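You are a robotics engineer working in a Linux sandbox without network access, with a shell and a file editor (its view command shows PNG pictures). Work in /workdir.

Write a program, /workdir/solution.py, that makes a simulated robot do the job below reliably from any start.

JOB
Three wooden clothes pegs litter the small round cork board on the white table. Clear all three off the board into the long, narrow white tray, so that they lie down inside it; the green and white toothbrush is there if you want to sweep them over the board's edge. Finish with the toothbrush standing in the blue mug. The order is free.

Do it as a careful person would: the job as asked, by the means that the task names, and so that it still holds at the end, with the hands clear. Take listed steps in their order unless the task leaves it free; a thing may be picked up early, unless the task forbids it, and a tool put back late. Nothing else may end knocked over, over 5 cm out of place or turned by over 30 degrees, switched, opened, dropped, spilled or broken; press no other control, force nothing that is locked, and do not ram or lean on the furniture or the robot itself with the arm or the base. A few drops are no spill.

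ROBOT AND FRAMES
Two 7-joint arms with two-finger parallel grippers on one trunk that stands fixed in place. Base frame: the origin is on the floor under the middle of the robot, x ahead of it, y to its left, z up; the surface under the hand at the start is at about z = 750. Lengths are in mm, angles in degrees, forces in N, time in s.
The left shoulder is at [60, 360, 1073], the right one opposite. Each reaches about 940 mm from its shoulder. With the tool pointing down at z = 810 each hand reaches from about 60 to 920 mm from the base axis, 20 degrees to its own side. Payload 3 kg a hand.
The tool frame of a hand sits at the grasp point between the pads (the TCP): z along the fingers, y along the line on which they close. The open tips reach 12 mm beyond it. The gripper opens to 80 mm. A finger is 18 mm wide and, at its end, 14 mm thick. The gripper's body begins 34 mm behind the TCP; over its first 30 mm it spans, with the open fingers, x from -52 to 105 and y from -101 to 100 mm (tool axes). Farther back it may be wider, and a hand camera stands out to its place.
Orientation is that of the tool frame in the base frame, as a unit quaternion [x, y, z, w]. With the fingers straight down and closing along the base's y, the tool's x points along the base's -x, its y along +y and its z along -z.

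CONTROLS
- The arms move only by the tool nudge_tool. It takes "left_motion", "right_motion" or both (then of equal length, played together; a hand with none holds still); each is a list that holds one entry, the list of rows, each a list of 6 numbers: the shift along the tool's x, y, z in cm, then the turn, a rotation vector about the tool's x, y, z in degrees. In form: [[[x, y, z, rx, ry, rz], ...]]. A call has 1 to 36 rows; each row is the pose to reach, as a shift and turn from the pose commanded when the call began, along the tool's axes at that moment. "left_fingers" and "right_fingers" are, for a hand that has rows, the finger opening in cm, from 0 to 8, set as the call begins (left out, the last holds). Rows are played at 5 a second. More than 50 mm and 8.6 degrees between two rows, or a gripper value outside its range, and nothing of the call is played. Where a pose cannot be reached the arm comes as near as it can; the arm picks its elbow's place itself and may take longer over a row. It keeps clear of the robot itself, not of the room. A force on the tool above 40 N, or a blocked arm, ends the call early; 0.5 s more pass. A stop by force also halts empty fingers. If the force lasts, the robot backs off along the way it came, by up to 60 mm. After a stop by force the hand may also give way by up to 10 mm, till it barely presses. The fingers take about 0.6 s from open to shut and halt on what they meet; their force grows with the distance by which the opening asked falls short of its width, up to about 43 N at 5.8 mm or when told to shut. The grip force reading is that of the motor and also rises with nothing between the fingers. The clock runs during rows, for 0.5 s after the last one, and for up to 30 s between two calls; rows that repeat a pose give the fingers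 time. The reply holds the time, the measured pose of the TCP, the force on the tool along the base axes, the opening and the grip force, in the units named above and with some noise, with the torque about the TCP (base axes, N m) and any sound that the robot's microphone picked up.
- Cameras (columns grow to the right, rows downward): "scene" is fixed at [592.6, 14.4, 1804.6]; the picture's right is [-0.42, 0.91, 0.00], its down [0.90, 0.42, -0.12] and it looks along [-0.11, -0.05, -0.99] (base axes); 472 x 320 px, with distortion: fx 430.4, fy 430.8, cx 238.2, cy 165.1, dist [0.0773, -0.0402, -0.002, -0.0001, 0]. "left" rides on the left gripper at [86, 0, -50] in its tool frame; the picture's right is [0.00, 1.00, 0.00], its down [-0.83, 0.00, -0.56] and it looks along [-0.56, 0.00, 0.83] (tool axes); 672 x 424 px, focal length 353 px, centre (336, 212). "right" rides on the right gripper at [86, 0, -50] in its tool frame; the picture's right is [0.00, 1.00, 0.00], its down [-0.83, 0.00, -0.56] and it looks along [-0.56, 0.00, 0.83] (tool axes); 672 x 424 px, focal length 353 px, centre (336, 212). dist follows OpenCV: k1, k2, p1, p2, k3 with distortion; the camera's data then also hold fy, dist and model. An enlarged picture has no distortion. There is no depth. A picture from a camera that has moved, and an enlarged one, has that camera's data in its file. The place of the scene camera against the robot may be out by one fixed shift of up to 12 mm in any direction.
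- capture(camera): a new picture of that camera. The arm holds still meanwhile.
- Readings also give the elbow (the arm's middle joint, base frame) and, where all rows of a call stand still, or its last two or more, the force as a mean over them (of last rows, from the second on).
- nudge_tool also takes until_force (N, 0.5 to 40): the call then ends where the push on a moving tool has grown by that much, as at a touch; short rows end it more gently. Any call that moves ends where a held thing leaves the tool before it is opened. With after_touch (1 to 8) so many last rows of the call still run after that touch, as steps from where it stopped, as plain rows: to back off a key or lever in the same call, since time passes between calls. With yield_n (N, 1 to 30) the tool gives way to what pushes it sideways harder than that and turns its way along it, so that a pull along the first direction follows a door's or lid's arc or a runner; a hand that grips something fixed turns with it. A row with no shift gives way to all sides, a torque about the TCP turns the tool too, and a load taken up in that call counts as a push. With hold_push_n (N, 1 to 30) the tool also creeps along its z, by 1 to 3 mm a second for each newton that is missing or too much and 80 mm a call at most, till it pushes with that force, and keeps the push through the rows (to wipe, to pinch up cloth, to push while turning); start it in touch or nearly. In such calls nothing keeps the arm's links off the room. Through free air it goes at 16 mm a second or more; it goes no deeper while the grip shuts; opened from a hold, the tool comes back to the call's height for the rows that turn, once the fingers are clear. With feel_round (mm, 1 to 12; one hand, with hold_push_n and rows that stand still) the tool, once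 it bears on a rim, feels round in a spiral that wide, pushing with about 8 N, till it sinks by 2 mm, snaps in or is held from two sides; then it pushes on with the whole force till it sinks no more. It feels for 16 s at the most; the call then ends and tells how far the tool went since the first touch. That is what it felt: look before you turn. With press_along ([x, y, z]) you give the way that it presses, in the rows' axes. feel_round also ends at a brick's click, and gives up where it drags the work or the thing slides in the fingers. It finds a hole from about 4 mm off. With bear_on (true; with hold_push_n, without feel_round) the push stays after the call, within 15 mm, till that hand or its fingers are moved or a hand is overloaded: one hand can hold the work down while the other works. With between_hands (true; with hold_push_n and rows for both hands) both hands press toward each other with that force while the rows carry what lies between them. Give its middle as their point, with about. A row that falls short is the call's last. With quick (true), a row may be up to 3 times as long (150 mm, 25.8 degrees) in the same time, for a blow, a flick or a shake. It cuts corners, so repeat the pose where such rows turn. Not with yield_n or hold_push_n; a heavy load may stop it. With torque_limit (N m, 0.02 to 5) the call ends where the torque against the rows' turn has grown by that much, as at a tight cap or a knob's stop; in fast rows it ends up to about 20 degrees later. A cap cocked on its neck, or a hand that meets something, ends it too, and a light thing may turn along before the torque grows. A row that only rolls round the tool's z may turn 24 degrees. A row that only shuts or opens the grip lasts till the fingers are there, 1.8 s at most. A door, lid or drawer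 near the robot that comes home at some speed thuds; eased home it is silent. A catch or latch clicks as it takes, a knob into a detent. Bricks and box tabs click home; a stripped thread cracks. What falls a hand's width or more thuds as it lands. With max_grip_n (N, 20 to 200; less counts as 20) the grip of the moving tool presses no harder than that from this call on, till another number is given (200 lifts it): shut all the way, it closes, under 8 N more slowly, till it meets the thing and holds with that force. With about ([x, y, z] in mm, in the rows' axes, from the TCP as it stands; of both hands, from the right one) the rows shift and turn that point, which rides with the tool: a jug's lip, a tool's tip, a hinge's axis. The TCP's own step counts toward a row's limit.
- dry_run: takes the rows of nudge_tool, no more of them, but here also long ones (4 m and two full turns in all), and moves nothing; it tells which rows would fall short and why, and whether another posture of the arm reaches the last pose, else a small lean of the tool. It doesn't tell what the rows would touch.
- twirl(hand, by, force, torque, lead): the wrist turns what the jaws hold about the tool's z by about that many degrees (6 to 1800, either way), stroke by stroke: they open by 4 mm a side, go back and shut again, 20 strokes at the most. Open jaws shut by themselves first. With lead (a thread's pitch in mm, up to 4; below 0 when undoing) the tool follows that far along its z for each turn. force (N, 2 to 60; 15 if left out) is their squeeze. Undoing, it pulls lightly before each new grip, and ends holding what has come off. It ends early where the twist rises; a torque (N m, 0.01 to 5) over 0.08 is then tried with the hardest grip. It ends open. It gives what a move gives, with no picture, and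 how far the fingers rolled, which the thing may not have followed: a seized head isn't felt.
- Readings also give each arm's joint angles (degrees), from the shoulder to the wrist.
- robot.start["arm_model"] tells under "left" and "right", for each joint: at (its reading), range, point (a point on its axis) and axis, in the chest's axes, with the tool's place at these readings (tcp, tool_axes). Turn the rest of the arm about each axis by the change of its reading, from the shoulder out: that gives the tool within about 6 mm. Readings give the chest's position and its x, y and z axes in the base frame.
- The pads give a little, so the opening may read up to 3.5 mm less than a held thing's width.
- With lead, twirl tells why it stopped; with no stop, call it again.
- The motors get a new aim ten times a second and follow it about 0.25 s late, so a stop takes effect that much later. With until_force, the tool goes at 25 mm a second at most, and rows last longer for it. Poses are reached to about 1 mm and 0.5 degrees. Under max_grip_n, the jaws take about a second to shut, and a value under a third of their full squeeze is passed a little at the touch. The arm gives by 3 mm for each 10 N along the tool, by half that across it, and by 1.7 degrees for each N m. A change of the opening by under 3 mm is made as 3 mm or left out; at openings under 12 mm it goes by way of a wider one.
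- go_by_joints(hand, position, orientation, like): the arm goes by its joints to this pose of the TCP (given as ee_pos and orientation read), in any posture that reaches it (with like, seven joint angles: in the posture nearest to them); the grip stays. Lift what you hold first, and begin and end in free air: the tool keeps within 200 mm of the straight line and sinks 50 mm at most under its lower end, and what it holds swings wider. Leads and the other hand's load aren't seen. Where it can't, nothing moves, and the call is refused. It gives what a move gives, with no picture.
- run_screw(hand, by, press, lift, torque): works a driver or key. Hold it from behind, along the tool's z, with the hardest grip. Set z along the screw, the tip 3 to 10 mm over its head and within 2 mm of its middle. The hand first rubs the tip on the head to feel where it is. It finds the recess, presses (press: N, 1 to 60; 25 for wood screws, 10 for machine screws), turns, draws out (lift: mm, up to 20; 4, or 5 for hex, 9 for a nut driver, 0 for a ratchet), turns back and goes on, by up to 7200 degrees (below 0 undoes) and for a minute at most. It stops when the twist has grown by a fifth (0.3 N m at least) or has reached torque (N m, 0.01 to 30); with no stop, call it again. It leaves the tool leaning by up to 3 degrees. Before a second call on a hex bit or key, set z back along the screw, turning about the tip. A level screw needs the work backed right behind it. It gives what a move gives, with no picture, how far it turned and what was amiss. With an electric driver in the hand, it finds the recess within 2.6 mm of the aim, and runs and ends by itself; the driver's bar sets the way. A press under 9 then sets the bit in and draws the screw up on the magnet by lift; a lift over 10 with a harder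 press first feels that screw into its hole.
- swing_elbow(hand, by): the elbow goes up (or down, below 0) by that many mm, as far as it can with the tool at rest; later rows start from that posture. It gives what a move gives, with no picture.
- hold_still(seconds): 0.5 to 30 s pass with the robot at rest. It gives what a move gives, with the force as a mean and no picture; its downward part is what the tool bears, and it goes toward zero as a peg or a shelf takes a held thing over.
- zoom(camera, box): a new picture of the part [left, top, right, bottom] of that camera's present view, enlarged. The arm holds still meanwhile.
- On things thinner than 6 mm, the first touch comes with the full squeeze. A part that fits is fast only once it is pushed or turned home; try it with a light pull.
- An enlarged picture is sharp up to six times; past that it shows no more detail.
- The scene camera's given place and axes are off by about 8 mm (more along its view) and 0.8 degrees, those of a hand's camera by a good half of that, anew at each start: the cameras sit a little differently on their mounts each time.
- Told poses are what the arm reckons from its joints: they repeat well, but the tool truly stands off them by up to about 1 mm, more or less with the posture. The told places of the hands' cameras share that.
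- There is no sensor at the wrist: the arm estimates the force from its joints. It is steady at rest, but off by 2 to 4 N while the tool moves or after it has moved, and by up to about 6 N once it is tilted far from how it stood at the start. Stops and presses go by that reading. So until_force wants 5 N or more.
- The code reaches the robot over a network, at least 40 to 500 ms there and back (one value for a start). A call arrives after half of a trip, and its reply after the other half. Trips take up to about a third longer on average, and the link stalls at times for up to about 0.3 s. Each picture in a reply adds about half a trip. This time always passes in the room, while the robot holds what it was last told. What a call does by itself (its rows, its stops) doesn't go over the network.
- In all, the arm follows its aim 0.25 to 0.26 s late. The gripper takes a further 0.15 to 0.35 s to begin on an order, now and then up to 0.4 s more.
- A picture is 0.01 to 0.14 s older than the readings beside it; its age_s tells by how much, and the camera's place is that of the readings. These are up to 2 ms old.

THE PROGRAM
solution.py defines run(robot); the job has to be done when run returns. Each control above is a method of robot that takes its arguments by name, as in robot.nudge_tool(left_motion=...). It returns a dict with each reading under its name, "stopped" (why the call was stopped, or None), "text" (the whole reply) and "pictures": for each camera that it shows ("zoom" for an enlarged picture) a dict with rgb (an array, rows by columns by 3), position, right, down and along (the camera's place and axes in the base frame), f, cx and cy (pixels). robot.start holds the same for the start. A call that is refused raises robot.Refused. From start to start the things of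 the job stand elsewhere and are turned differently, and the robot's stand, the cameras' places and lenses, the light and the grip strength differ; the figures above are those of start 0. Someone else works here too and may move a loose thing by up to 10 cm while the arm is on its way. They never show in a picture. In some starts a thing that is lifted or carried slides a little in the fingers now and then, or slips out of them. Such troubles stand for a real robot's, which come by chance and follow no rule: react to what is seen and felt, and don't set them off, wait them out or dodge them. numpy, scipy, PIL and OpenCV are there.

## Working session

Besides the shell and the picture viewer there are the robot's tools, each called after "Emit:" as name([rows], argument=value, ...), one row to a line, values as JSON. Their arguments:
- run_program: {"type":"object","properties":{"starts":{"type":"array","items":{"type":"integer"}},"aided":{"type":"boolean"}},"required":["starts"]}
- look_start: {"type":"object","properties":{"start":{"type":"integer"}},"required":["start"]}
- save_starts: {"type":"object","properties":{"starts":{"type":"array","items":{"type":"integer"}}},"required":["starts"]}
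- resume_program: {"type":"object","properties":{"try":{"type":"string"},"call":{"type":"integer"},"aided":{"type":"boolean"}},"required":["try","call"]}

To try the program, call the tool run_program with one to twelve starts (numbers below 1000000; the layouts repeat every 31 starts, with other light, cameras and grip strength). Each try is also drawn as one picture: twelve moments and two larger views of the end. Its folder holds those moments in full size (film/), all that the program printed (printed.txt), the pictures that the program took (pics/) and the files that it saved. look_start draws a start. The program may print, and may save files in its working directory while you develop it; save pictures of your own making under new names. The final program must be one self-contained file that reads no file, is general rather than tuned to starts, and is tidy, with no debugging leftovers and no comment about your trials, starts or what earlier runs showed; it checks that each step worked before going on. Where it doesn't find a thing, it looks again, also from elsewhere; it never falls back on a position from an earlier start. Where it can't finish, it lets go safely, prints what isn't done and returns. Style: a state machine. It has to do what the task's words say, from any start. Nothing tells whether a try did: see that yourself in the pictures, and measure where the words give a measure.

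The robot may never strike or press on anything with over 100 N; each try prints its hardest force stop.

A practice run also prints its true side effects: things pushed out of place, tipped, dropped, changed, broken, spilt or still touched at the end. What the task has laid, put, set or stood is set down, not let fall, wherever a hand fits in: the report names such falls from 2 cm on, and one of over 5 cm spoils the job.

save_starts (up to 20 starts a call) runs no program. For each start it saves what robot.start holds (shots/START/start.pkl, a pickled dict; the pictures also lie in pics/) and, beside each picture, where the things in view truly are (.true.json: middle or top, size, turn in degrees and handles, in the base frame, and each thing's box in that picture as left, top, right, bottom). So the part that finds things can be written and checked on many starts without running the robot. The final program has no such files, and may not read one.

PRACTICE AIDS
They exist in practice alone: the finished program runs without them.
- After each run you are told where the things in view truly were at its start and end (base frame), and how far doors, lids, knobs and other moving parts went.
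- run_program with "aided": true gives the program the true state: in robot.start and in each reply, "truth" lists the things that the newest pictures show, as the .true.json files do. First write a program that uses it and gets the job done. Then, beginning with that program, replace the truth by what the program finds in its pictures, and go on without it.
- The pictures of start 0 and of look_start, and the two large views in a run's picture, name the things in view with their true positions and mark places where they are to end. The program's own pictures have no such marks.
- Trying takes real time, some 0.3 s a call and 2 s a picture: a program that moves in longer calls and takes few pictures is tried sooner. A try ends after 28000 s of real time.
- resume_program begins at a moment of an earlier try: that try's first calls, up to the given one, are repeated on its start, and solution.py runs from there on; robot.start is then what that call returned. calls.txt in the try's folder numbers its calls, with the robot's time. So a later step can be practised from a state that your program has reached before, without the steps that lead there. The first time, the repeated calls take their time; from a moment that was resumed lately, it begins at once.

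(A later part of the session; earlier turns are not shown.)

```bash
cd /workdir; cat src/c_vision.py
```

```text
# ---------------------------------------------------------------- fitting shapes to pictures

def climb(score, start, strides):
    """The parameters near start at which score is highest."""
    best = np.array(start, float)
    for scale in (1.0, 0.3):
        simplex = best + np.r_[np.zeros((1, len(best))), np.diag(strides) * scale]
        options = dict(initial_simplex=simplex, maxfev=40 * len(best), xatol=0.1, fatol=np.inf)
        best = minimize(lambda p: -score(p), best, method='Nelder-Mead', options=options).x
    return best


def sheet(half_x, half_y, cell):
    """A two-way array of points on the plane z = 0, about the origin."""
    xs, ys = (cell * np.arange(-round(half / cell), round(half / cell) + 1) for half in (half_x, half_y))
    return grid(xs, ys, [0]).reshape(len(xs), len(ys), 3)


def ring(radius, z=0.0, count=24):
    return radius * heading(np.arange(count) * 360 / count) + [0, 0, z]


def merged(maps):
    """The mean of these maps where they are known, and zero where none is."""
    return np.nansum(maps, 0) / np.maximum(np.isfinite(maps).sum(0), 1)


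def table_map(views, colour, z, cell=4.0):
    """Points all over the table at the level z, and how much of that colour the views show there."""
    points = sheet(400, 720, cell) + [620, 0, z]
    return points, merged([view.at(colour, points) for view in views])


def peaks(scores, apart, count):
    """The indices of the highest local maxima of a map that are above zero."""
    found = np.argwhere((scores == ndimage.maximum_filter(scores, apart)) & (scores > 1e-3))
    kept = []
    for index in found[np.argsort(-scores[tuple(found.T)])]:
        if len(kept) < count and all(np.abs(index - other).max() > apart / 2 for other in kept):
            kept.append(index)
    return [tuple(index) for index in kept]


def blobs(views, colour, z, radius, count):
    """The places on the level z that look most like a patch of that colour and radius."""
    points, amount = table_map(views, colour, z)
    spread = radius / 4 / 1.5
    scores = ndimage.gaussian_filter(amount, spread) - ndimage.gaussian_filter(amount, 2 * spread)
    return [points[index] for index in peaks(scores, int(radius / 2) | 1, count)]


class BrightLines:
    """How thin bright lines on one level, such as the rims of white and clear things, stand out."""
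    CELL = 1.5

    def __init__(self, views, middle, half_x, half_y):
        self.points = sheet(half_x, half_y, self.CELL) + middle
        whites = (view.at('white', self.points) for view in views)
        lines = merged([np.clip(white - cv2.GaussianBlur(white, (7, 7), 1.6), -0.05, 0.05) for white in whites])
        lines = ndimage.gaussian_filter(lines, 0.8)
        self.lines = (lines / (np.sqrt(ndimage.gaussian_filter(lines ** 2, 10)) + 0.001)).astype(np.float32)

    def match(self, outline):
        """The mean brightness along this outline where it is highest, and the x and y of its origin there."""
        cells = np.rint(outline[:, :2] / self.CELL).astype(int)
        reach = np.abs(cells).max()
        stencil = np.zeros((2 * reach + 1,) * 2, np.float32)
        np.add.at(stencil, tuple(cells.T + reach), 1 / len(cells))
        scores = cv2.matchTemplate(self.lines, stencil, cv2.TM_CCORR)
        row, column = np.unravel_index(scores.argmax(), scores.shape)
        return scores.max(), *self.points[row + reach, column + reach, :2]


class Silhouette:
    """Fits a shape to one colour in some views.

    A shape is a list of (points, value): convex parts that are painted in (1) or cut out (0).
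    Things of the colour hidden_by may cover it."""

    def __init__(self, views, colour, hidden_by):
        self.views = views
        self.known = [np.nan_to_num(1 - getattr(view, hidden_by)) * np.isfinite(getattr(view, colour))
                      for view in views]
        self.votes = [np.nan_to_num(2 * getattr(view, colour) - 1) * known for view, known in zip(views, self.known)]

    def painted(self, shape, border=0):
        """For each view that has the shape in sight: its votes, what is known and the shape, cropped alike."""
        for view, votes, known in zip(self.views, self.votes, self.known):
            if (shape[0][0].mean(0) - view.position) @ view.axes[:, 2] < 20:
                continue
            parts = [view.pixels(points) for points, _ in shape]
            corners = np.concatenate(parts)
            left, top = np.maximum(corners.min(0) - border, 0).astype(int)
            right, bottom = np.minimum(corners.max(0) + border + 2, votes.shape[::-1]).astype(int)
            if right > left and bottom > top:
                canvas = np.zeros((bottom - top, right - left), np.uint8)
                for pixels, (_, value) in zip(parts, shape):
                    view.paint(canvas, pixels - [left, top], value)
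                yield votes[top:bottom, left:right], known[top:bottom, left:right], canvas

    def score(self, shape):
        return sum(float((votes * canvas).sum()) for votes, _, canvas in self.painted(shape))

    def fit(self, shape_of, start, strides):
        return climb(lambda parameters: self.score(shape_of(parameters)), start, strides)

    def agreement(self, shape):
        """The overlap of shape and colour over their union, in the two views where it is best."""
        shares = []
        for votes, known, canvas in self.painted(shape, 8):
            colour, around = (votes + known) / 2, cv2.dilate(canvas, np.ones((17, 17))) - canvas
            area = (known * canvas).sum()
            if area > 120:
                shares.append((colour * canvas).sum() / (area + (colour * around).sum()))
        return np.mean(sorted(shares)[-2:]) if shares else 0.0

    def best(self, shape_of, starts, strides, least):
        """The best of the fits from these starts, or None if none agrees well enough."""
        fits = [self.fit(shape_of, start, strides) for start in starts]
        fits = [fit for fit in fits if self.agreement(shape_of(fit)) > least]
        return max(fits, key=lambda fit: self.score(shape_of(fit)), default=None)


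# ---------------------------------------------------------------- the board, the tray and the mug

BOARD_SHAPE = np.r_[ring(BOARD_RADIUS, -1), ring(BOARD_RADIUS, -5)]
MUG_SHAPE = [(np.r_[ring(35, 754), ring(MUG_RADIUS, 844)], 1),
             (grid([38, 62], [-5, 5], [824, 834]), 1), (grid([62, 72], [-5, 5], [785, 824]), 1),
             (grid([38, 62], [-5, 5], [771, 784]), 1), (ring(38.5, MUG_RIM + 1), 0)]


def find_board(views):
    """The middle of the board's top, which is on the tray's rim or on the table; or None."""
    silhouette, found, least = Silhouette(views, 'orange', 'blue'), None, 0.75
    for z in (BOARD_TOP, TABLE + BOARD_TOP - TRAY_RIM):
        starts = [spot[:2] for spot in blobs(views, 'orange', z, BOARD_RADIUS, 1)]
        fit = silhouette.best(lambda p: [(BOARD_SHAPE + [*p, z], 1)], starts, [4, 4], least)
        if fit is not None:
            found = np.r_[fit, z]
            least = silhouette.agreement([(BOARD_SHAPE + found, 1)]) + 0.06
    return found


def tray_outline():
    """Points on the middle of the tray's rim, and the inward direction at each."""
    xs = np.linspace(-104, 104, 53)
    ys = np.linspace(Tray.bow(TRAY_HALF_LENGTH) + 5, TRAY_HALF_WIDTH - 5, 14)
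    ends = grid([-TRAY_HALF_LENGTH, TRAY_HALF_LENGTH], ys)
    points = np.r_[grid(xs, [TRAY_HALF_WIDTH]), np.c_[xs, Tray.bow(xs)], ends]
    inward = np.r_[np.full(53, -90), 90 + np.degrees(np.arctan(np.gradient(Tray.bow(xs), xs))), np.repeat([0, 180], 14)]
    return np.c_[points, np.full(len(points), TRAY_RIM)], heading(inward)


def find_tray(views, board, guess, least):
    """The tray, at the guess or anywhere near the board, if its rim stands out at least that much; or None."""
    points, inward = tray_outline()
    lines = points + np.array([0, 3.5, -3.5])[:, None, None] * inward

    def score(parameters):
        at, ridges = Tray(*parameters).points(lines), []
        for view in views:
            rim, inside, outside = view.at('white', at)
            ridges.append(np.clip(rim - inside, -0.15, 0.15) + np.clip(rim - outside, -0.15, 0.15))
        return merged(ridges).mean() / 0.3

    bright = BrightLines(views, [*board[:2], TRAY_RIM], 290, 290)
    options = np.array([(*bright.match(Tray(0, 0, yaw).points(points)), yaw) for yaw in np.arange(0, 360, 2.0)])
    starts = [options[i, 1:] for i, in peaks(options[:, 0], 9, 8)]
    if guess is not None:
        starts.append([*guess.centre[:2], guess.yaw])
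    best = max((climb(score, start, [2, 2, 1.5]) for start in starts), key=score, default=None)
    return Tray(*best) if best is not None and score(best) > least else None


def mug_shape(parameters):
    frame = Bar([*parameters[:2], 0], parameters[2])
    return [(frame.points(points), value) for points, value in MUG_SHAPE]


def find_mug(views, guess=None):
    """The mug, at the guess or anywhere else; or None."""
    silhouette = Silhouette(views, 'blue', 'green')
    starts = [max(([*spot[:2] + shift[:2], yaw] for shift in ring(15, count=4) for yaw in range(0, 360, 30)),
                  key=lambda start: silhouette.score(mug_shape(start)))
              for spot in blobs(views, 'blue', 795, MUG_RADIUS, 2)]
    if guess is not None:
        starts.append([*guess.centre[:2], guess.handle_yaw])
    for _ in range(2):
        fit = silhouette.best(mug_shape, starts, [8, 8, 15], 0.3)
        if fit is None:
            return None
        starts = [max(([*fit[:2], fit[2] + turn] for turn in range(0, 360, 15)),
                      key=lambda start: silhouette.score(mug_shape(start)))]
    return Mug(np.r_[fit[:2], 0], fit[2]) if silhouette.agreement(mug_shape(fit)) > 0.5 else None


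def shows_mug(view, mug):
    """Whether one close view still has the mug at its place."""
    silhouette = Silhouette([view], 'blue', 'green')
    fit = silhouette.best(lambda p: mug_shape([*p, mug.handle_yaw]), [mug.centre[:2]], [6, 6], 0.7)
    return fit is not None and np.linalg.norm(fit - mug.centre[:2]) < 14


# ---------------------------------------------------------------- the pegs

PEG_FACE = sheet(39, 8, 1.0)


def peg_patterns():
    """How wood-coloured a peg's top is with its spring up, and with a wooden back up."""
    fine = sheet(39, 8, 0.25)
    x, y = fine[..., 0], fine[..., 1]
    spring_up = np.where((np.abs(x) < 36) & (np.abs(y) < 6.2), 0.0, -0.6)
    spring_up[np.abs(y) < np.interp(x, [-36, -8, 7, 11.3, 15.5], [4.6, 0.5, 0.3, 2.5, 0.3])] = -0.6
    spring_up[(np.abs(x - 7) < 8) & (np.abs(y - 2.3 - 0.28 * x) < 0.6)] = -1.2
    spring_up[np.hypot(x + 1.8, y) < 2.8] = -1.4
    back_up = np.where((np.abs(x) < 36) & (np.abs(y) < 5), 0.0, -0.6)
    back_up[(np.abs(x - 15) < 0.6) & (np.abs(y) < 5)] = -1.2
    return [ndimage.gaussian_filter(p, 3)[::4, ::4].astype(np.float32) for p in (spring_up, back_up)]


class Peg(Bar):
    """A peg that lies with its spring up (side 0) or with a wooden back up (side 1)."""
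    PATTERNS, TOPS = peg_patterns(), (PEG_SIZE[2] / 2, PEG_SIZE[1] / 2)

    def __init__(self, side, centre, yaw, rise=0.0):
        super().__init__(centre, yaw, rise)
        self.side = side

    def likeness(self, views):
        """How much the views show this peg: its pattern, in wood that is smooth unlike the cork."""
        points, pattern, scores = self.points(PEG_FACE + [0, 0, self.TOPS[self.side]]), self.PATTERNS[self.side], []
        for view in views:
            wood, light = view.at('wood', points), view.at('light', points)
            seen = np.isfinite(wood)
            if seen.mean() > 0.6:
                a, b = wood[seen] - wood[seen].mean(), pattern[seen] - pattern[seen].mean()
                plain = seen[2:] & seen[:-2] & (pattern[2:] > -0.1) & (pattern[:-2] > -0.1)
                roughness = np.abs(light[2:] - light[:-2])[plain].mean()
                scores.append(a @ b / np.sqrt((a @ a) * (b @ b) + 1e-6) - 2 * roughness)
        return np.mean(scores) if scores else -1.0

    def slid(self, views, z):
        """The peg slid and turned, at the height z, to where it fits the views best."""
        def peg_of(p):
            return Peg(self.side, [*p[:2], z], p[2], self.rise)
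        return peg_of(climb(lambda p: peg_of(p).likeness(views), [*self.centre[:2], self.yaw], [1.5, 1.5, 2]))

    def fitted(self, views, room):
        """The peg where it fits the views best, set flat on what is under it unless it clearly leans."""
        def peg_of(p):
            return Peg(self.side, p[:3], *p[3:])
        peg = peg_of(climb(lambda p: peg_of(p).likeness(views), [*self.centre, self.yaw, 0], [1.5, 1.5, 3, 2, 6]))
        z = room.level_under(peg.centre) + self.TOPS[self.side]
        if peg.centre[2] - z > 3 or (abs(peg.rise) > 9 and peg.centre[2] > z):
            return peg
        return Peg(self.side, peg.centre, peg.yaw).slid(views, z)

    def covered(self, views, others):
        """The share of its top that these other pegs already account for."""
        corners, shares = [[-36, -6, 5], [36, -6, 5], [36, 6, 5], [-36, 6, 5]], []
        for view in views:
            own, *rest = (view.pixels(peg.points(corners)).astype(np.float32) for peg in (self, *others))
            shares.append(sum(cv2.intersectConvexConvex(own, top)[0] for top in rest) / (cv2.contourArea(own) + 1))
        return np.mean(shares)


def peg_sightings(view):
    """Where one view may show pegs: (the pixel of the middle of its top, yaw, side up)."""
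    _, _, boxes, _ = cv2.connectedComponentsWithStats((view.orange > 0.5).astype(np.uint8))
    found = []
    for left, top, width, height, area in boxes[1:]:
        corners = view.on_level(grid([left, left + width], [top, top + height]), TRAY_RIM)
        middle = corners.mean(0)
        reach = np.linalg.norm(corners - middle, axis=1).max()
        if area < 150 or not 20 < reach < 200:
            continue
        patch = sheet(reach + 20, reach + 20, 1.0)
        for yaw in np.arange(0, 180, 4.0):
            points = Bar(middle, yaw).points(patch)
            wood = np.nan_to_num(view.at('wood', points), nan=np.nanmin(view.wood))
            wooden = cv2.blur(np.nan_to_num(view.at('orange', points)), (9, 61))[39:-39, 8:-8] > 0.6
            for side, turn in product((0, 1), (0, 180)) if wooden.any() else ():
                match = cv2.matchTemplate(wood, np.rot90(Peg.PATTERNS[side], turn // 90), cv2.TM_CCOEFF_NORMED)
                found += [(match[i, j], view.pixels(points[i + 39, j + 8]), yaw + turn, side)
                          for i, j in peaks(match * wooden * (match > 0.3), 9, 3)]
    return [sighting[1:] for sighting in sorted(found, key=lambda s: -s[0])[:60]]


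def find_pegs(views, room):
    """The pegs that these views show, flat or leaning."""
    options = []
    for view in views:
        for pixel, yaw, side in peg_sightings(view):
            on_ray = [Peg(side, view.on_level(pixel, z) - [0, 0, Peg.TOPS[side]], yaw) for z in range(760, 800, 3)]
            options.append(max(((peg.likeness(views), peg) for peg in on_ray), key=lambda o: o[0]))
    pegs, tries = [], 0
    for _, peg in sorted(options, key=lambda o: -o[0]):
        if len(pegs) < PEG_COUNT and tries < 12 and peg.covered(views, pegs) < 0.35:
            peg, tries = peg.fitted(views, room), tries + 1
            if peg.likeness(views) > 0.35 and peg.covered(views, pegs) < 0.35:
                pegs.append(peg)
    return pegs


def refit_peg(view, peg):
    """The peg, corrected by one closer view, or None if it is no longer there."""
    seen = peg.slid([view], peg.centre[2])
    still = np.linalg.norm(seen.centre - peg.centre) < 5 and abs(seen.yaw - peg.yaw) < 6
    if not still or seen.likeness([view]) < 0.25:
        return None
    return Peg(peg.side, (seen.centre + peg.centre) / 2, (seen.yaw + peg.yaw) / 2, peg.rise)


# ---------------------------------------------------------------- the toothbrush

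# The green band of the handle, in the brush's frame, whose x runs from the handle to the head.
BAND_SECTIONS = ((-69.5, 6.6, 4.4), (-45, 7, 4.5), (-25, 6.7, 4.4), (0, 5.1, 3.7))
BAND = np.concatenate([ring(1, count=12)[:, [2, 0, 1]] * [1, half_width, half_height] + [x, 0, 0]
                       for x, half_width, half_height in BAND_SECTIONS])
BAND_ON_EDGE = BAND[:, [0, 2, 1]] + [0, 0, 2.5]
BAND_MIDDLE = -35.0


class BandSilhouette(Silhouette):
    """Fits the band, flat or on its edge; the shape that it takes is the brush."""

    def __init__(self, views):
        super().__init__(views, 'green', 'blue')

    @staticmethod
    def either_way(measure, brush):
        return max(measure([(brush.points(BAND), 1)]), 0.9 * measure([(brush.points(BAND_ON_EDGE), 1)]))

    def score(self, brush):
        return self.either_way(super().score, brush)

    def agreement(self, brush):
        return self.either_way(super().agreement, brush)


def brush_balls(brush):
    return np.c_[brush.points(grid(np.linspace(-88, 88, 15), [0], [0])), np.full(15, 7.0)]


def brush_at(band_middle, yaw, rise=0.0):
    return Bar(Bar(band_middle, yaw, rise).points([-BAND_MIDDLE, 0, 0]), yaw, rise)


def past_sprayer(views, room):
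    """These views without the spray bottle, whose trigger and label are as green as the band."""
    parts = [Bar([s.x, s.y, 0], s.yaw).points(part) for s in room.sprayers for part in SPRAYER_HULL]
    return [view.without(parts) for view in views]


def band_sightings(views):
    """Where the band may be: green streaks, at the heights that all views bear out best."""
    heights, found = grid(*[np.arange(BRUSH_AXIS, 930, 6)] * 2), []
    for view in views:
        _, labels, boxes, middles = cv2.connectedComponentsWithStats((view.green > 0.5).astype(np.uint8))
        for label in np.flatnonzero(boxes[1:, 4] > 60) + 1:
            spread = np.argwhere(labels == label)[:, ::-1] - middles[label]
            along = np.linalg.eigh(spread.T @ spread)[1][:, 1]
            a, b = (view.on_level(middles[label] + along * end(spread @ along), z[:, None])
                    for end, z in zip((min, max), heights.T))
            line = np.linspace(a, b, 9, axis=1)[:, 1:-1]
            length = np.linalg.norm(b - a, axis=1)
            score = sum(np.nan_to_num(other.at('green', line) - 0.3).mean(1) for other in views)
            score -= (heights.mean(1) - TABLE) / 1000 + np.abs(length - 70) / np.where(length > 70, 20, 150)
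            i = score.argmax()
            direction = (b[i] - a[i]) / length[i]
            found.append((score[i], (a[i] + b[i]) / 2, bearing(direction), np.degrees(np.arcsin(direction[2]))))
    kept = []
    for _, *sighting in sorted(found, key=lambda s: -s[0]):
        if len(kept) < 3 and all(np.linalg.norm(sighting[0] - other[0]) > 25 for other in kept):
            kept.append(sighting)
    return kept


def neck_contrast(views, brush):
    """From -1 to 1: how much brighter than its surroundings the place of the neck is."""
    axis, ridges = brush.points(grid(np.linspace(32, 64, 12), [0], [0])), []
    for view in views:
        aside = np.cross(brush.axes[:, 0], brush.centre - view.position)
        lines = axis + np.array([0, 6.5, -6.5])[:, None, None] * aside / np.linalg.norm(aside)
        neck, one_side, other_side = view.at('light', lines)
        ridges.append(np.clip((neck - np.maximum(one_side, other_side)) / 0.12, -1, 1))
    return merged(ridges).mean()


def could_rest(room, brush):
    """Whether the brush lies on the table outside the tray, or else has something to lean on."""
    spheres = brush_balls(brush)
    if distance_to(room.bystanders, spheres).min() < -35:
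        return False
    if brush.rise == 0:
        return room.tray is None or room.tray.depth(spheres[:, :3]).max() < 8
    supports = [solid for solid in room.solids(brush=False) if solid.top > TABLE]
    return TABLE - 12 < spheres[:, 2].min() < MUG_RIM + 15 and distance_to(supports, spheres).min() < 7


def find_brush(views, room):
    """The toothbrush, lying, leaning or standing; or None."""
    views = past_sprayer(views, room)
    silhouette, starts, options = BandSilhouette(views), band_sightings(views), []
    if room.brush is not None:
        starts.append((room.brush.points([BAND_MIDDLE, 0, 0]), room.brush.yaw, room.brush.rise))
    for (middle, yaw, rise), flip in product(starts, (1, -1)):
        start = [*middle, yaw + 90 * (1 - flip), rise * flip]
        fit = silhouette.fit(lambda p: brush_at(p[:3], *p[3:]), start, [5, 5, 5, 4, 6])
        options.append((brush_at(fit[:3], *fit[3:]), 0.0))
        fit = silhouette.fit(lambda p: brush_at([*p[:2], BRUSH_AXIS], p[2]), [*middle[:2], start[3]], [5, 5, 4])
        options.append((brush_at([*fit[:2], BRUSH_AXIS], fit[2]), 0.1))
    best, best_merit = None, 0.0
    for brush, bonus in options:
        agreement = silhouette.agreement(brush)
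        merit = agreement + 0.3 * neck_contrast(views, brush) + bonus
        if agreement > 0.5 and merit > best_merit and could_rest(room, brush):
            best, best_merit = brush, merit
    return best


def stands_in_mug(views, room, brush):
    """Whether the brush, as found in these views, rises out of the mug; or else whether its band is seen inside."""
    if brush is not None and abs(brush.rise) > 25:
        at_rim = brush.points([(MUG_RIM - 25 - brush.centre[2]) / brush.axes[2, 0], 0, 0])
        if np.linalg.norm((at_rim - room.mug.centre)[:2]) < MUG_RADIUS:
            return True
    elif brush is not None and brush.centre[2] > MUG_RIM - 10:
        return False
    points = sheet(MUG_RADIUS, MUG_RADIUS, 1.0)
    opening, points = np.linalg.norm(points, axis=-1) < MUG_RADIUS - 6, points + room.mug.centre + [0, 0, MUG_RIM]
    return any(np.nansum(view.at('green', points)[opening]) > 50 for view in past_sprayer(views, room))


def refit_brush(view, room, brush):
    """The brush, corrected sideways by one closer view, or None if it is no longer there."""
    def brush_of(parameters):
        return brush_at(brush.points([BAND_MIDDLE, parameters[0], 0]), brush.yaw + parameters[1], brush.rise)

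    fit = BandSilhouette(past_sprayer([view], room)).best(brush_of, [[0, 0]], [2, 2], 0.6)
    return brush_of(fit) if fit is not None and np.abs(fit).max() < 7 else None


def brush_in_room(held, pose):
    along = tool_axes(pose) @ held.axes[:, 0]
    return Bar(placed(held.centre[None], pose)[0], bearing(along), np.degrees(np.arcsin(along[2])))


def refit_held(view, pose, held):
    """The brush in the tool's frame as the hand's own view shows it, slid or swung; or None."""
    silhouette, gripped = BandSilhouette([view]), held.own(np.array([0.0, 0.0, 6.0]))[0]

    def held_of(parameters):
        slide, swing, aside = parameters
        about = Bar(held.points([gripped, aside, 0]), held.yaw, held.rise + swing)
        return Bar(about.points([slide - gripped, 0, 0]), about.yaw, about.rise)

    def merit(parameters):
        agreement = silhouette.agreement(brush_in_room(held_of(parameters), pose))
        return agreement - np.minimum(np.abs(parameters), 15).sum() / 300

    fit = climb(merit, max(grid(range(-30, 31, 3), range(-30, 61, 5), [0]), key=merit), [3, 3, 0.5])
    return held_of(fit) if merit(fit) > 0.55 else None


# ---------------------------------------------------------------- what else stands on the table

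# The spray bottle's green collar, its white head, and its green trigger and nozzle.
SPRAYER_SHAPE = [(np.r_[ring(16, 955), ring(16, 972)] + [3, 0, 0], 1), (grid([-36, 55], [-13, 13], [988, 1018]), 0),
                 (np.r_[grid([-42, -36], [-6, 6], [952]), grid([-44, -28], [-6, 6], [992])], 1),
                 (grid([-55, -39], [-9, 9], [998, 1018]), 1)]
SPRAYER_HULL = [np.r_[ring(1) * [54, 34, 0] + [0, 0, TABLE], ring(1) * [54, 34, 0] + [0, 0, 870], ring(26, 975)],
                grid(np.linspace(-62, 46, 7), [-20, 20], [945, 985, 1024])]
JUG_RADIUS, JUG_RIM = 58.5, 894.0


def find_sprayer(views):
    """The spray bottle's body and head, from its green parts."""
    def shape(parameters):
        frame = Bar([*parameters[:2], 0], parameters[2])
        return [(frame.points(points), value) for points, value in SPRAYER_SHAPE]

    silhouette = Silhouette(views, 'green', 'blue')
    starts = [max(([*(nozzle + 47 * heading(yaw))[:2], yaw] for yaw in range(0, 360, 10)),
                  key=lambda start: silhouette.score(shape(start)))
              for nozzle in blobs(views, 'green', 1008, 12, 8)]
    starts = sorted(starts, key=lambda start: -silhouette.score(shape(start)))[:2]
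    fit = silhouette.best(shape, starts, [4, 4, 10], 0.4)
    return None if fit is None else [Solid(*fit, 21, 0, 33, 0, 945), Solid(*fit, 40, 0, 24, 935, 1028)]


def find_jug(views):
    """The clear jug, from the bright line of its rim and spout."""
    bright, angles = BrightLines(views, [600, 0, JUG_RIM], 350, 720), np.arange(-180, 180, 2.0)
    radii = JUG_RADIUS + 11.5 * ramp(-np.abs(angles), -33, 0) ** 1.6
    brightness, x, y = max(bright.match(heading(angles + yaw) * radii[:, None]) for yaw in range(0, 360, 15))
    body = Solid(x, y, 0, 0, 0, JUG_RADIUS + 3.5, 0, JUG_RIM)
    brim = Solid(x, y, 0, 0, 0, JUG_RADIUS + 16, JUG_RIM - 25, JUG_RIM + 9)
    return [body, brim] if brightness > 0.75 else None


def find_dispenser(views):
    """The water dispenser and its taps, from the red and the blue tap."""
    for hot, cold in product(blobs(views, 'red', 948, 20, 2), blobs(views, 'blue', 948, 20, 8)):
        if abs(np.linalg.norm(hot - cold) - 103) < 12 and abs(bearing(hot - cold) - 90) < 20:
            x, y, _ = (hot + cold) / 2
            return [Solid(x + 155, y, 0, 146, 141, 12, 0, 1145), Solid(x + 5, y, 0, 15, 65, 20, 890, 1040)]
    return None


def table_bounds(views):
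    """The x of the table's front edge, and the wall that the table meets beyond the right shoulder."""
    points = sheet(250, 450, 2.0) + [420, -400, TABLE]
    xs, ys = points[:, 0, 0], points[0, :, 1]
    lights = [view.at('light', points) for view in views]
    rises = merged([np.clip(light[4:] - light[:-4], -0.3, 0.3) for light in lights])
    front = xs[2:-2][rises[:, ys > -450].mean(1).argmax()]
    grooves = merged([np.clip(light[:, 10:] + light[:, :-10] - 2 * light[:, 5:-5], -0.3, 0.3) for light in lights])
    wall = ys[5:-5][grooves[xs > front][:, ys[5:-5] < -500].mean(0).argmax()]
    return front, Solid(600, wall - 500, 0, 2000, 500, 0, 0, 3000)
```

```bash
cd /workdir; cat src/d_plan.py
```

```text
# ---------------------------------------------------------------- choosing grasps and places

# How a peg is held: the tool's place and axes in the peg's frame, the opening before the grasp,
# the width gripped, and how far the fingers slide along the peg from beyond its end.
Hold = namedtuple('Hold', 'kind at axes opening width slide cost')
PegPlan = namedtuple('PegPlan', 'peg hold hover entry grasp lifted over down fall')
BrushPlan = namedtuple('BrushPlan', 'opening hover grasp drawn lifted')
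StandPlan = namedtuple('StandPlan', 'above down back')
RELEASE_GAP, BRUSH_RELEASE = 6.0, 26.0


def lowest_point(axes, opening):
    return (finger_points(opening) @ axes[2]).min()


def pinch_point(pitch):
    """The middle of the part of the pads that meets a thin, lying thing."""
    return np.array([-np.clip(pitch / 5, -6, 6), 0.0, 9.0])


def awkwardness(arm, pose):
    roll = abs(pose[3] - arm.easy_yaw(pose))
    return (roll / 90) ** 2 + max(roll - 140, 0) / 2


def peg_holds():
    """All ways to hold a peg: by its two ends, across it, or across one end coming from beyond it."""
    ways = [(90, 0, WIDE_OPEN, PEG_SIZE[0], 0, 0.0)]
    ways += [(0, at, 20.0, PEG_SIZE[1], 0, 8 + abs(at) / 30) for at in (0, -12, 12, -24, 24, -33, 33)]
    ways += [(0, at, 20.0, PEG_SIZE[1], np.sign(at) * 17, 14.0) for at in (-33, 33)]
    for (yaw, at, opening, width, slide, cost), flip, pitch in product(ways, (0, 180), (0, 15, -15, 28)):
        axes = turned(yaw + flip, pitch) @ DOWN
        position = [at, 0, 0] - axes @ pinch_point(pitch)
        position[2] = 2 - PEG_SIZE[2] / 2 - lowest_point(axes, opening)
        yield Hold((yaw, at, slide, pitch), position, axes, opening, width, slide, cost + abs(pitch) / 6)


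def peg_grasp(arm, relief, peg, hold):
    """The poses at which the fingers come down and shut, or None if they would find no room."""
    grasp = arm.unwound(pose_of(peg.points(hold.at), peg.axes @ hold.axes))
    entry = grasp + np.r_[hold.slide * peg.axes[:, 0], 0, 0, 0]
    fingers = finger_points(hold.opening)
    lift = 1 + max(relief.lift(placed(fingers, entry)),
                   relief.lift(placed(np.r_[fingers, finger_points(hold.width)], grasp), pegs=not hold.slide))
    if lift > 3 or max(abs(grasp[4]), abs(grasp[5])) > 50:
        return None
    return entry + UP * max(lift, 0), grasp + UP * max(lift, 0)


def peg_places(room, relief, hold, piled):
    """Where a peg so held can be laid flat in the tray, the best first: (tool pose, height over the floor, cost).

    With piled it may lie on the other pegs."""
    tray = room.tray
    x, y, skew, flip = grid(np.arange(-66, 67, 4), np.arange(-24, 25), (0, -2, 2, -4, 4, -8, 8, -15, 15), (0, 180)).T
    spots = np.c_[tray.points(np.c_[x, y, np.full(len(x), TRAY_FLOOR + PEG_SIZE[2] / 2)]), tray.yaw + skew + flip]
    cost = 0.4 * (24 - y) + 0.2 * np.abs(skew) + 0.03 * np.abs(x)

    def at_spots(points):
        return points @ np.swapaxes(turned(spots[:, 3]), 1, 2) + spots[:, None, :3]

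    underside = grid(np.linspace(-36, 36, 11), [-6.2, 0, 6.2], [-PEG_SIZE[2] / 2])
    laid = at_spots(underside)
    free = (relief.lift(laid, pegs=not piled) < 0.5) & (tray.depth(laid).min(1) > 0)
    spots, cost = spots[free], cost[free]
    if not free.any():
        return np.zeros((0, 6)), cost, cost
    fingers = np.r_[finger_points(hold.width), finger_points(hold.width + RELEASE_GAP)] @ hold.axes.T + hold.at
    fall = np.maximum(relief.lift(at_spots(np.r_[fingers - [0, 0, 0.5], underside])), 0)
    poses = np.c_[at_spots(hold.at[None])[:, 0], np.tile(pose_of(hold.at, hold.axes)[3:], (len(spots), 1))]
    poses[:, 2] += fall
    poses[:, 3] += spots[:, 3]
    order = [i for i in np.argsort(cost + fall) if fall[i] < 19]
    return poses[order], fall[order], (cost + fall)[order]


def plan_peg(room, arm, pegs, fumbles, piled):
    """How this arm best takes one of these pegs and lays it in the tray, or None.

    fumbles counts how often each kind of hold has just failed."""
    options = []
    for rank, peg in enumerate(pegs):
        relief, tray_relief = (Relief(room.without(peg), thing.centre) for thing in (peg, room.tray))
        for hold in peg_holds():
            poses = peg_grasp(arm, relief, peg, hold)
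            if poses and room.clearance(arm, poses[1], Leg(poses[1], hold.opening, True)) > ROOM_TO_WORK:
                cost = hold.cost + 3 * fumbles[hold.kind] ** 2 + 0.1 * rank + awkwardness(arm, poses[1])
                options.append((cost, peg, hold, *poses, tray_relief))
    best, best_cost = None, np.inf
    for cost, peg, hold, entry, grasp, relief in sorted(options, key=lambda o: o[0])[:24]:
        if cost >= best_cost - (best.fall if best and best.fall < 10 else 0) - 1e-6:
            break
        downs, falls, costs = (a[:600] for a in peg_places(room, relief, hold, piled))
        if not len(downs):
            continue
        released = hold.width + RELEASE_GAP
        downs[:, 3] = wrap(downs[:, 3], arm.easy_yaw(downs))
        gaps = room.clearance(arm, downs, Leg(None, released, True))
        usable = np.array([i for i in np.argsort(costs + np.maximum(10 - gaps, 0)) if gaps[i] > ROOM_TO_WORK], int)
        turns = np.abs(downs[usable, 3] - grasp[3])
        for group in (usable[turns < 90], usable[turns >= 90]):
            if not len(group) or cost + falls[group[0]] >= best_cost:
                continue
            down, fall = downs[group[0]], falls[group[0]]
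            height = relief.all.max() + 6 + PEG_SIZE[2] / 2 + hold.at[2]
            over, lifted = down + UP * (height - down[2]), grasp + UP * max(height - grasp[2], 10)
            plan = PegPlan(peg, hold, entry + UP * 55, entry, grasp, lifted, over, down, fall)
            legs = [Leg(plan.hover, hold.opening), Leg(entry, hold.opening, True), Leg(grasp, hold.opening, True),
                    Leg(lifted, hold.width, True), Leg(over, hold.width), Leg(down, released, True)]
            if room.without(peg).feasible(arm, legs):
                best, best_cost = plan, cost + fall
                break
    return best


def held_brush(brush, pose):
    """The brush in the frame of a tool at this pose."""
    axes = tool_axes(pose)
    along = brush.axes[:, 0] @ axes
    return Bar((brush.centre - pose[:3]) @ axes, bearing(along), np.degrees(np.arcsin(along[2])))


def slides_freely(solids, brush, moved):
    """Whether the lying brush gets to that other place without a part of it coming close to something."""
    gaps = distance_to(solids, np.linspace(brush_balls(brush), brush_balls(moved), 8))
    return (gaps > np.minimum(gaps[0], 6) - 0.5).all()


def way_from_under(room, solids, brush):
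    """The level shift that draws the brush from under the board's overhang, as far as there is room."""
    spheres = brush_balls(brush)
    low = spheres[spheres[:, 2] < TRAY_RIM - 5, :3]
    if room.board is not None and len(low):
        for spare, length, yaw in product((11, 4), range(0, 100, 8), range(0, 360, 20)):
            shift = length * heading(yaw)
            if (np.linalg.norm((low + shift - room.board)[:, :2], axis=1).min() > BOARD_RADIUS + spare
                    and slides_freely(solids, brush, Bar(brush.centre + shift, brush.yaw, brush.rise))):
                return shift
    return np.zeros(3)


def brush_grasps(room, arm, brush, ways):
    """Grasps of the lying brush that leave the hand room, the best first: (BrushPlan, brush in hand).

    ways lists (place along the brush, pitch, twist against the brush, shift aside, cost). Shutting
    fingers swing and slide the brush in line with themselves."""
    relief, solids, options = Relief(room, brush.centre), room.solids(brush=False)[1:], []
    for (along, pitch, twist, aside, cost), (spare, tightness) in product(ways, ((12, 0), (4, 1.5))):
        skew = np.radians(wrap(2 * twist) / 2)
        opening = 2 * (abs(aside) + 9 * abs(np.tan(skew)) + 7 / np.cos(skew) + spare)
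        axes = turned(brush.yaw + twist, pitch) @ DOWN
        spot = brush.points([along, 0, 0])
        position = spot + axes @ ([0, aside, 0] - pinch_point(pitch))
        position[2] = max(spot[2] - 9, TABLE + 1) - lowest_point(axes, opening)
        grasp = arm.unwound(pose_of(position, axes))
        lift = relief.lift(placed(np.r_[finger_points(opening), finger_points(10)], grasp))
        grasp[2] += max(lift + 1, 0)
        if opening > WIDE_OPEN or grasp[2] + lowest_point(axes, opening) > max(spot[2] - 2, TABLE + 2):
            continue
        lined_up = Bar([0, 0, 0], brush.yaw + np.degrees(skew), brush.rise)
        lined_up.centre = spot + aside * axes[:, 1] - along * lined_up.axes[:, 0]
        stays_on_table = lined_up.centre[0] > min(brush.centre[0] - 1, room.table_front + 30)
        if stays_on_table and slides_freely(solids, brush, lined_up):
            gap = room.clearance(arm, grasp, Leg(grasp, opening, True))
            if gap > ROOM_TO_WORK:
                options.append((cost + tightness + awkwardness(arm, grasp) + max(0, 7 - gap), opening, grasp, lined_up))
    for _, opening, grasp, lined_up in sorted(options, key=lambda o: o[0]):
        drawn = grasp + np.r_[way_from_under(room, solids, lined_up), 0, 0, 0]
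        yield BrushPlan(opening, grasp + UP * 60, grasp, drawn, drawn + UP * 25), held_brush(lined_up, grasp)


def pick_legs(plan):
    return [Leg(plan.hover, plan.opening), Leg(plan.grasp, plan.opening, True),
            Leg(plan.drawn, 10.0, True), Leg(plan.lifted, 10.0, True)]


def stand_plans(room, arm, held):
    """Ways to stand the held brush in the mug, handle down and leaning towards the rim, the best first."""
    foot, options = held.points([-BRUSH_HALF_LENGTH, 0, 0]), []
    for yaw, lean in product(np.arange(0, 360, 15.0), (20, 14, 26)):
        down = np.array([*room.mug.centre[:2], MUG_FLOOR, yaw, lean - held.rise - 90, 0])
        reach = MUG_RADIUS - 12 - (MUG_RIM - MUG_FLOOR) * np.tan(np.radians(lean))
        down[:3] += reach * heading(yaw) - tool_axes(down) @ foot
        down = arm.unwound(down)
        gap = room.clearance(arm, down, Leg(down, BRUSH_RELEASE, True))
        if gap > ROOM_TO_WORK:
            above = down + UP * (MUG_RIM - MUG_FLOOR + 20)
            back = down + np.r_[-70 * tool_axes(down)[:, 2], 0, 0, 0]
            facing = abs(wrap(yaw - bearing(down - np.r_[arm.shoulder, 0, 0, 0])))
            cost = abs(facing - 55) / 40 + awkwardness(arm, down) + abs(lean - 20) / 6 + max(0, 8 - gap)
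            options.append((cost, StandPlan(above, down, back)))
    return [plan for _, plan in sorted(options, key=lambda o: o[0])]


def stand_legs(plan, held):
    return [Leg(plan.above, 10.0, False, brush_balls(held)),
            Leg(plan.down, BRUSH_RELEASE, True), Leg(plan.back, BRUSH_RELEASE, True)]


def plan_stand(room, arm, held, before=()):
    """The best way for this arm to stand the held brush in the mug after these legs, or None."""
    plans = stand_plans(room, arm, held)[:30]
    return next((plan for plan in plans if room.feasible(arm, [*before, *stand_legs(plan, held)])), None)


def plan_brush(room, arm, brush):
    """A grasp by the neck after which this arm can stand the brush in the mug, or None."""
    ways = [(along, pitch, 0, 0, abs(along - 25) / 8 + abs(pitch - 28) / 4) for along in (25, 38) for pitch in (28, 18)]
    for plan, held in brush_grasps(room, arm, brush, ways):
        if room.feasible(arm, pick_legs(plan)) and plan_stand(room, arm, held, pick_legs(plan)):
            return plan, held
    return None


def open_spots(room, away_from):
    """Free places on the table for the brush to lie, its handle towards the robot, the best first."""
    solids, spots = room.solids()[1:], []
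    brush_and_hand = np.r_[grid([-95, -50, 0, 50, 95], [0], [0]), grid([30, 100], [-70, 70], [70]), [[170, 0, 190]]]
    for inside, y, yaw in product(range(15, 140, 30), range(-240, 241, 40), (0, -30, 30, -60, 60)):
        x = room.table_front + inside + BRUSH_HALF_LENGTH * heading(yaw)[0]
        spot = Bar([x, y, BRUSH_AXIS], yaw)
        around = spot.points(brush_and_hand)
        gap = distance_to(solids, np.c_[around, np.zeros(len(around))]).min()
        if gap > 30 and (np.linalg.norm(spot.centre - away_from.centre) > 35 or abs(wrap(yaw - away_from.yaw)) > 35):
            spots.append((max(0, 80 - gap) / 8 + abs(yaw) / 25 + np.hypot(x - 450, y) / 60, spot))
    return [spot for _, spot in sorted(spots, key=lambda s: s[0])[:8]]


def plan_lay(room, arm, held, spots, before=()):
    """The pose that lays the held brush down level at one of these spots after these legs, or None."""
    along = held.axes[:, 0]
    pitch = np.degrees(np.arctan(along[2] / along[0]))
    for spot in spots:
        down = np.array([0, 0, 0, spot.yaw + (180 if along[0] > 0 else 0), pitch, 0.0])
        down[:3] = spot.centre - placed(held.centre[None], down)[0]
        down[2] = max(down[2], TABLE + 1 - lowest_point(tool_axes(down), 40.0))
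        down = arm.unwound(down)
        if room.feasible(arm, [*before, Leg(down + UP * 30, 10.0, False, brush_balls(held)), Leg(down, 40.0, True)]):
            return down
    return None


def plan_shift(room, arm, brush):
    """A grasp anywhere on the brush after which this arm can lay it in the open, or None."""
    spots = open_spots(room, brush)
    stances = [(-12, 0, 0), *product((20, 40), (0, -25, 25, -50, 50), [0]), *product([47], (0, -58, 58), [0]),
               *product([0], (0, -25, 25, -50, 50), (0, -20, 20))]
    places = (-10, 20, -40, 45, -65, 72, -86, 86)
    ways = [(along, pitch, twist + flip, aside,
             abs(along + 10) / 25 + abs(pitch) / 12 + abs(twist) / 6 + abs(aside) / 5)
            for along, (pitch, twist, aside), flip in product(places, stances, (0, 180))]
    tried = []
    for plan, held in brush_grasps(room, arm, brush, ways):
        new = all((np.abs(plan.grasp - grasp) > [10, 10, 10, 5, 5, 5]).any() for grasp in tried)
        if new and len(tried) < 40 and arm.reaches(plan.grasp):
            tried.append(plan.grasp)
            if room.feasible(arm, pick_legs(plan)) and plan_lay(room, arm, held, spots, pick_legs(plan)) is not None:
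                return plan, held
    return None


def swung(brush, along, turn):
    """The lying brush after a sideways push at that place along it has turned it by that angle."""
    pivot = along - np.sign(along) * np.hypot(along, BRUSH_HALF_LENGTH)
    return Bar(brush.points([pivot, 0, 0]) - pivot * heading(brush.yaw + turn), brush.yaw + turn)


def beside(brush, along, side, axes, spare):
    """The pose with these axes at which shut fingertips, just over the table, push the brush to that side."""
    fingers, push = finger_points(0.0) @ axes.T, side * brush.axes[:, 1]
    tips = fingers[fingers[:, 2] < fingers[:, 2].min() + 14]
    x, y, _ = brush.points([along, 0, 0]) - ((tips @ push).max() + spare) * push
    return pose_of([x, y, TABLE + 2 - tips[:, 2].min()], axes)


def plan_swing(room, arm, brush):
    """A push that swings one end of a hemmed-in brush into the open, or None."""
    relief, solids, options = Relief(room, brush.centre), room.solids(brush=False)[1:], []

    def openness(lying):
        return np.minimum(distance_to(solids, brush_balls(lying)), 130).mean() - lying.centre[0] / 3

    for along, turn in product((-80, -55, 55, 80), (-50, 50, -30, 30)):
        moved = swung(brush, along, turn)
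        gain = openness(moved) - openness(brush)
        if gain < 0 or moved.centre[0] < room.table_front + 30 or not slides_freely(solids, brush, moved):
            continue
        for twist, pitch in product(range(0, 360, 30), (0, -22, 25, 40, 50)):
            axes, side = turned(brush.yaw + twist, pitch) @ DOWN, np.sign(along * turn)
            start = arm.unwound(beside(brush, along, side, axes, 12))
            end = np.r_[beside(moved, along, side, axes, 5)[:3], start[3:]]
            if (room.clearance(arm, start, Leg(start, 0.0, True)) > ROOM_TO_WORK
                    and relief.lift(placed(finger_points(0.0), np.linspace(start, end, 20))).max() < 0):
                overhang = max(0, -side * brush.axes[:, 1] @ axes[:, 2])  # such fingers may wedge on the brush
                cost = abs(pitch) / 20 + 4 * overhang + awkwardness(arm, start) - gain / 10
                options.append((cost, BrushPlan(0.0, start + UP * 60, start, end, end + UP * 45), moved))
    for _, plan, moved in sorted(options, key=lambda o: o[0])[:60]:
        if room.feasible(arm, pick_legs(plan)):
            return plan, held_brush(moved, plan.drawn)
    return None
```

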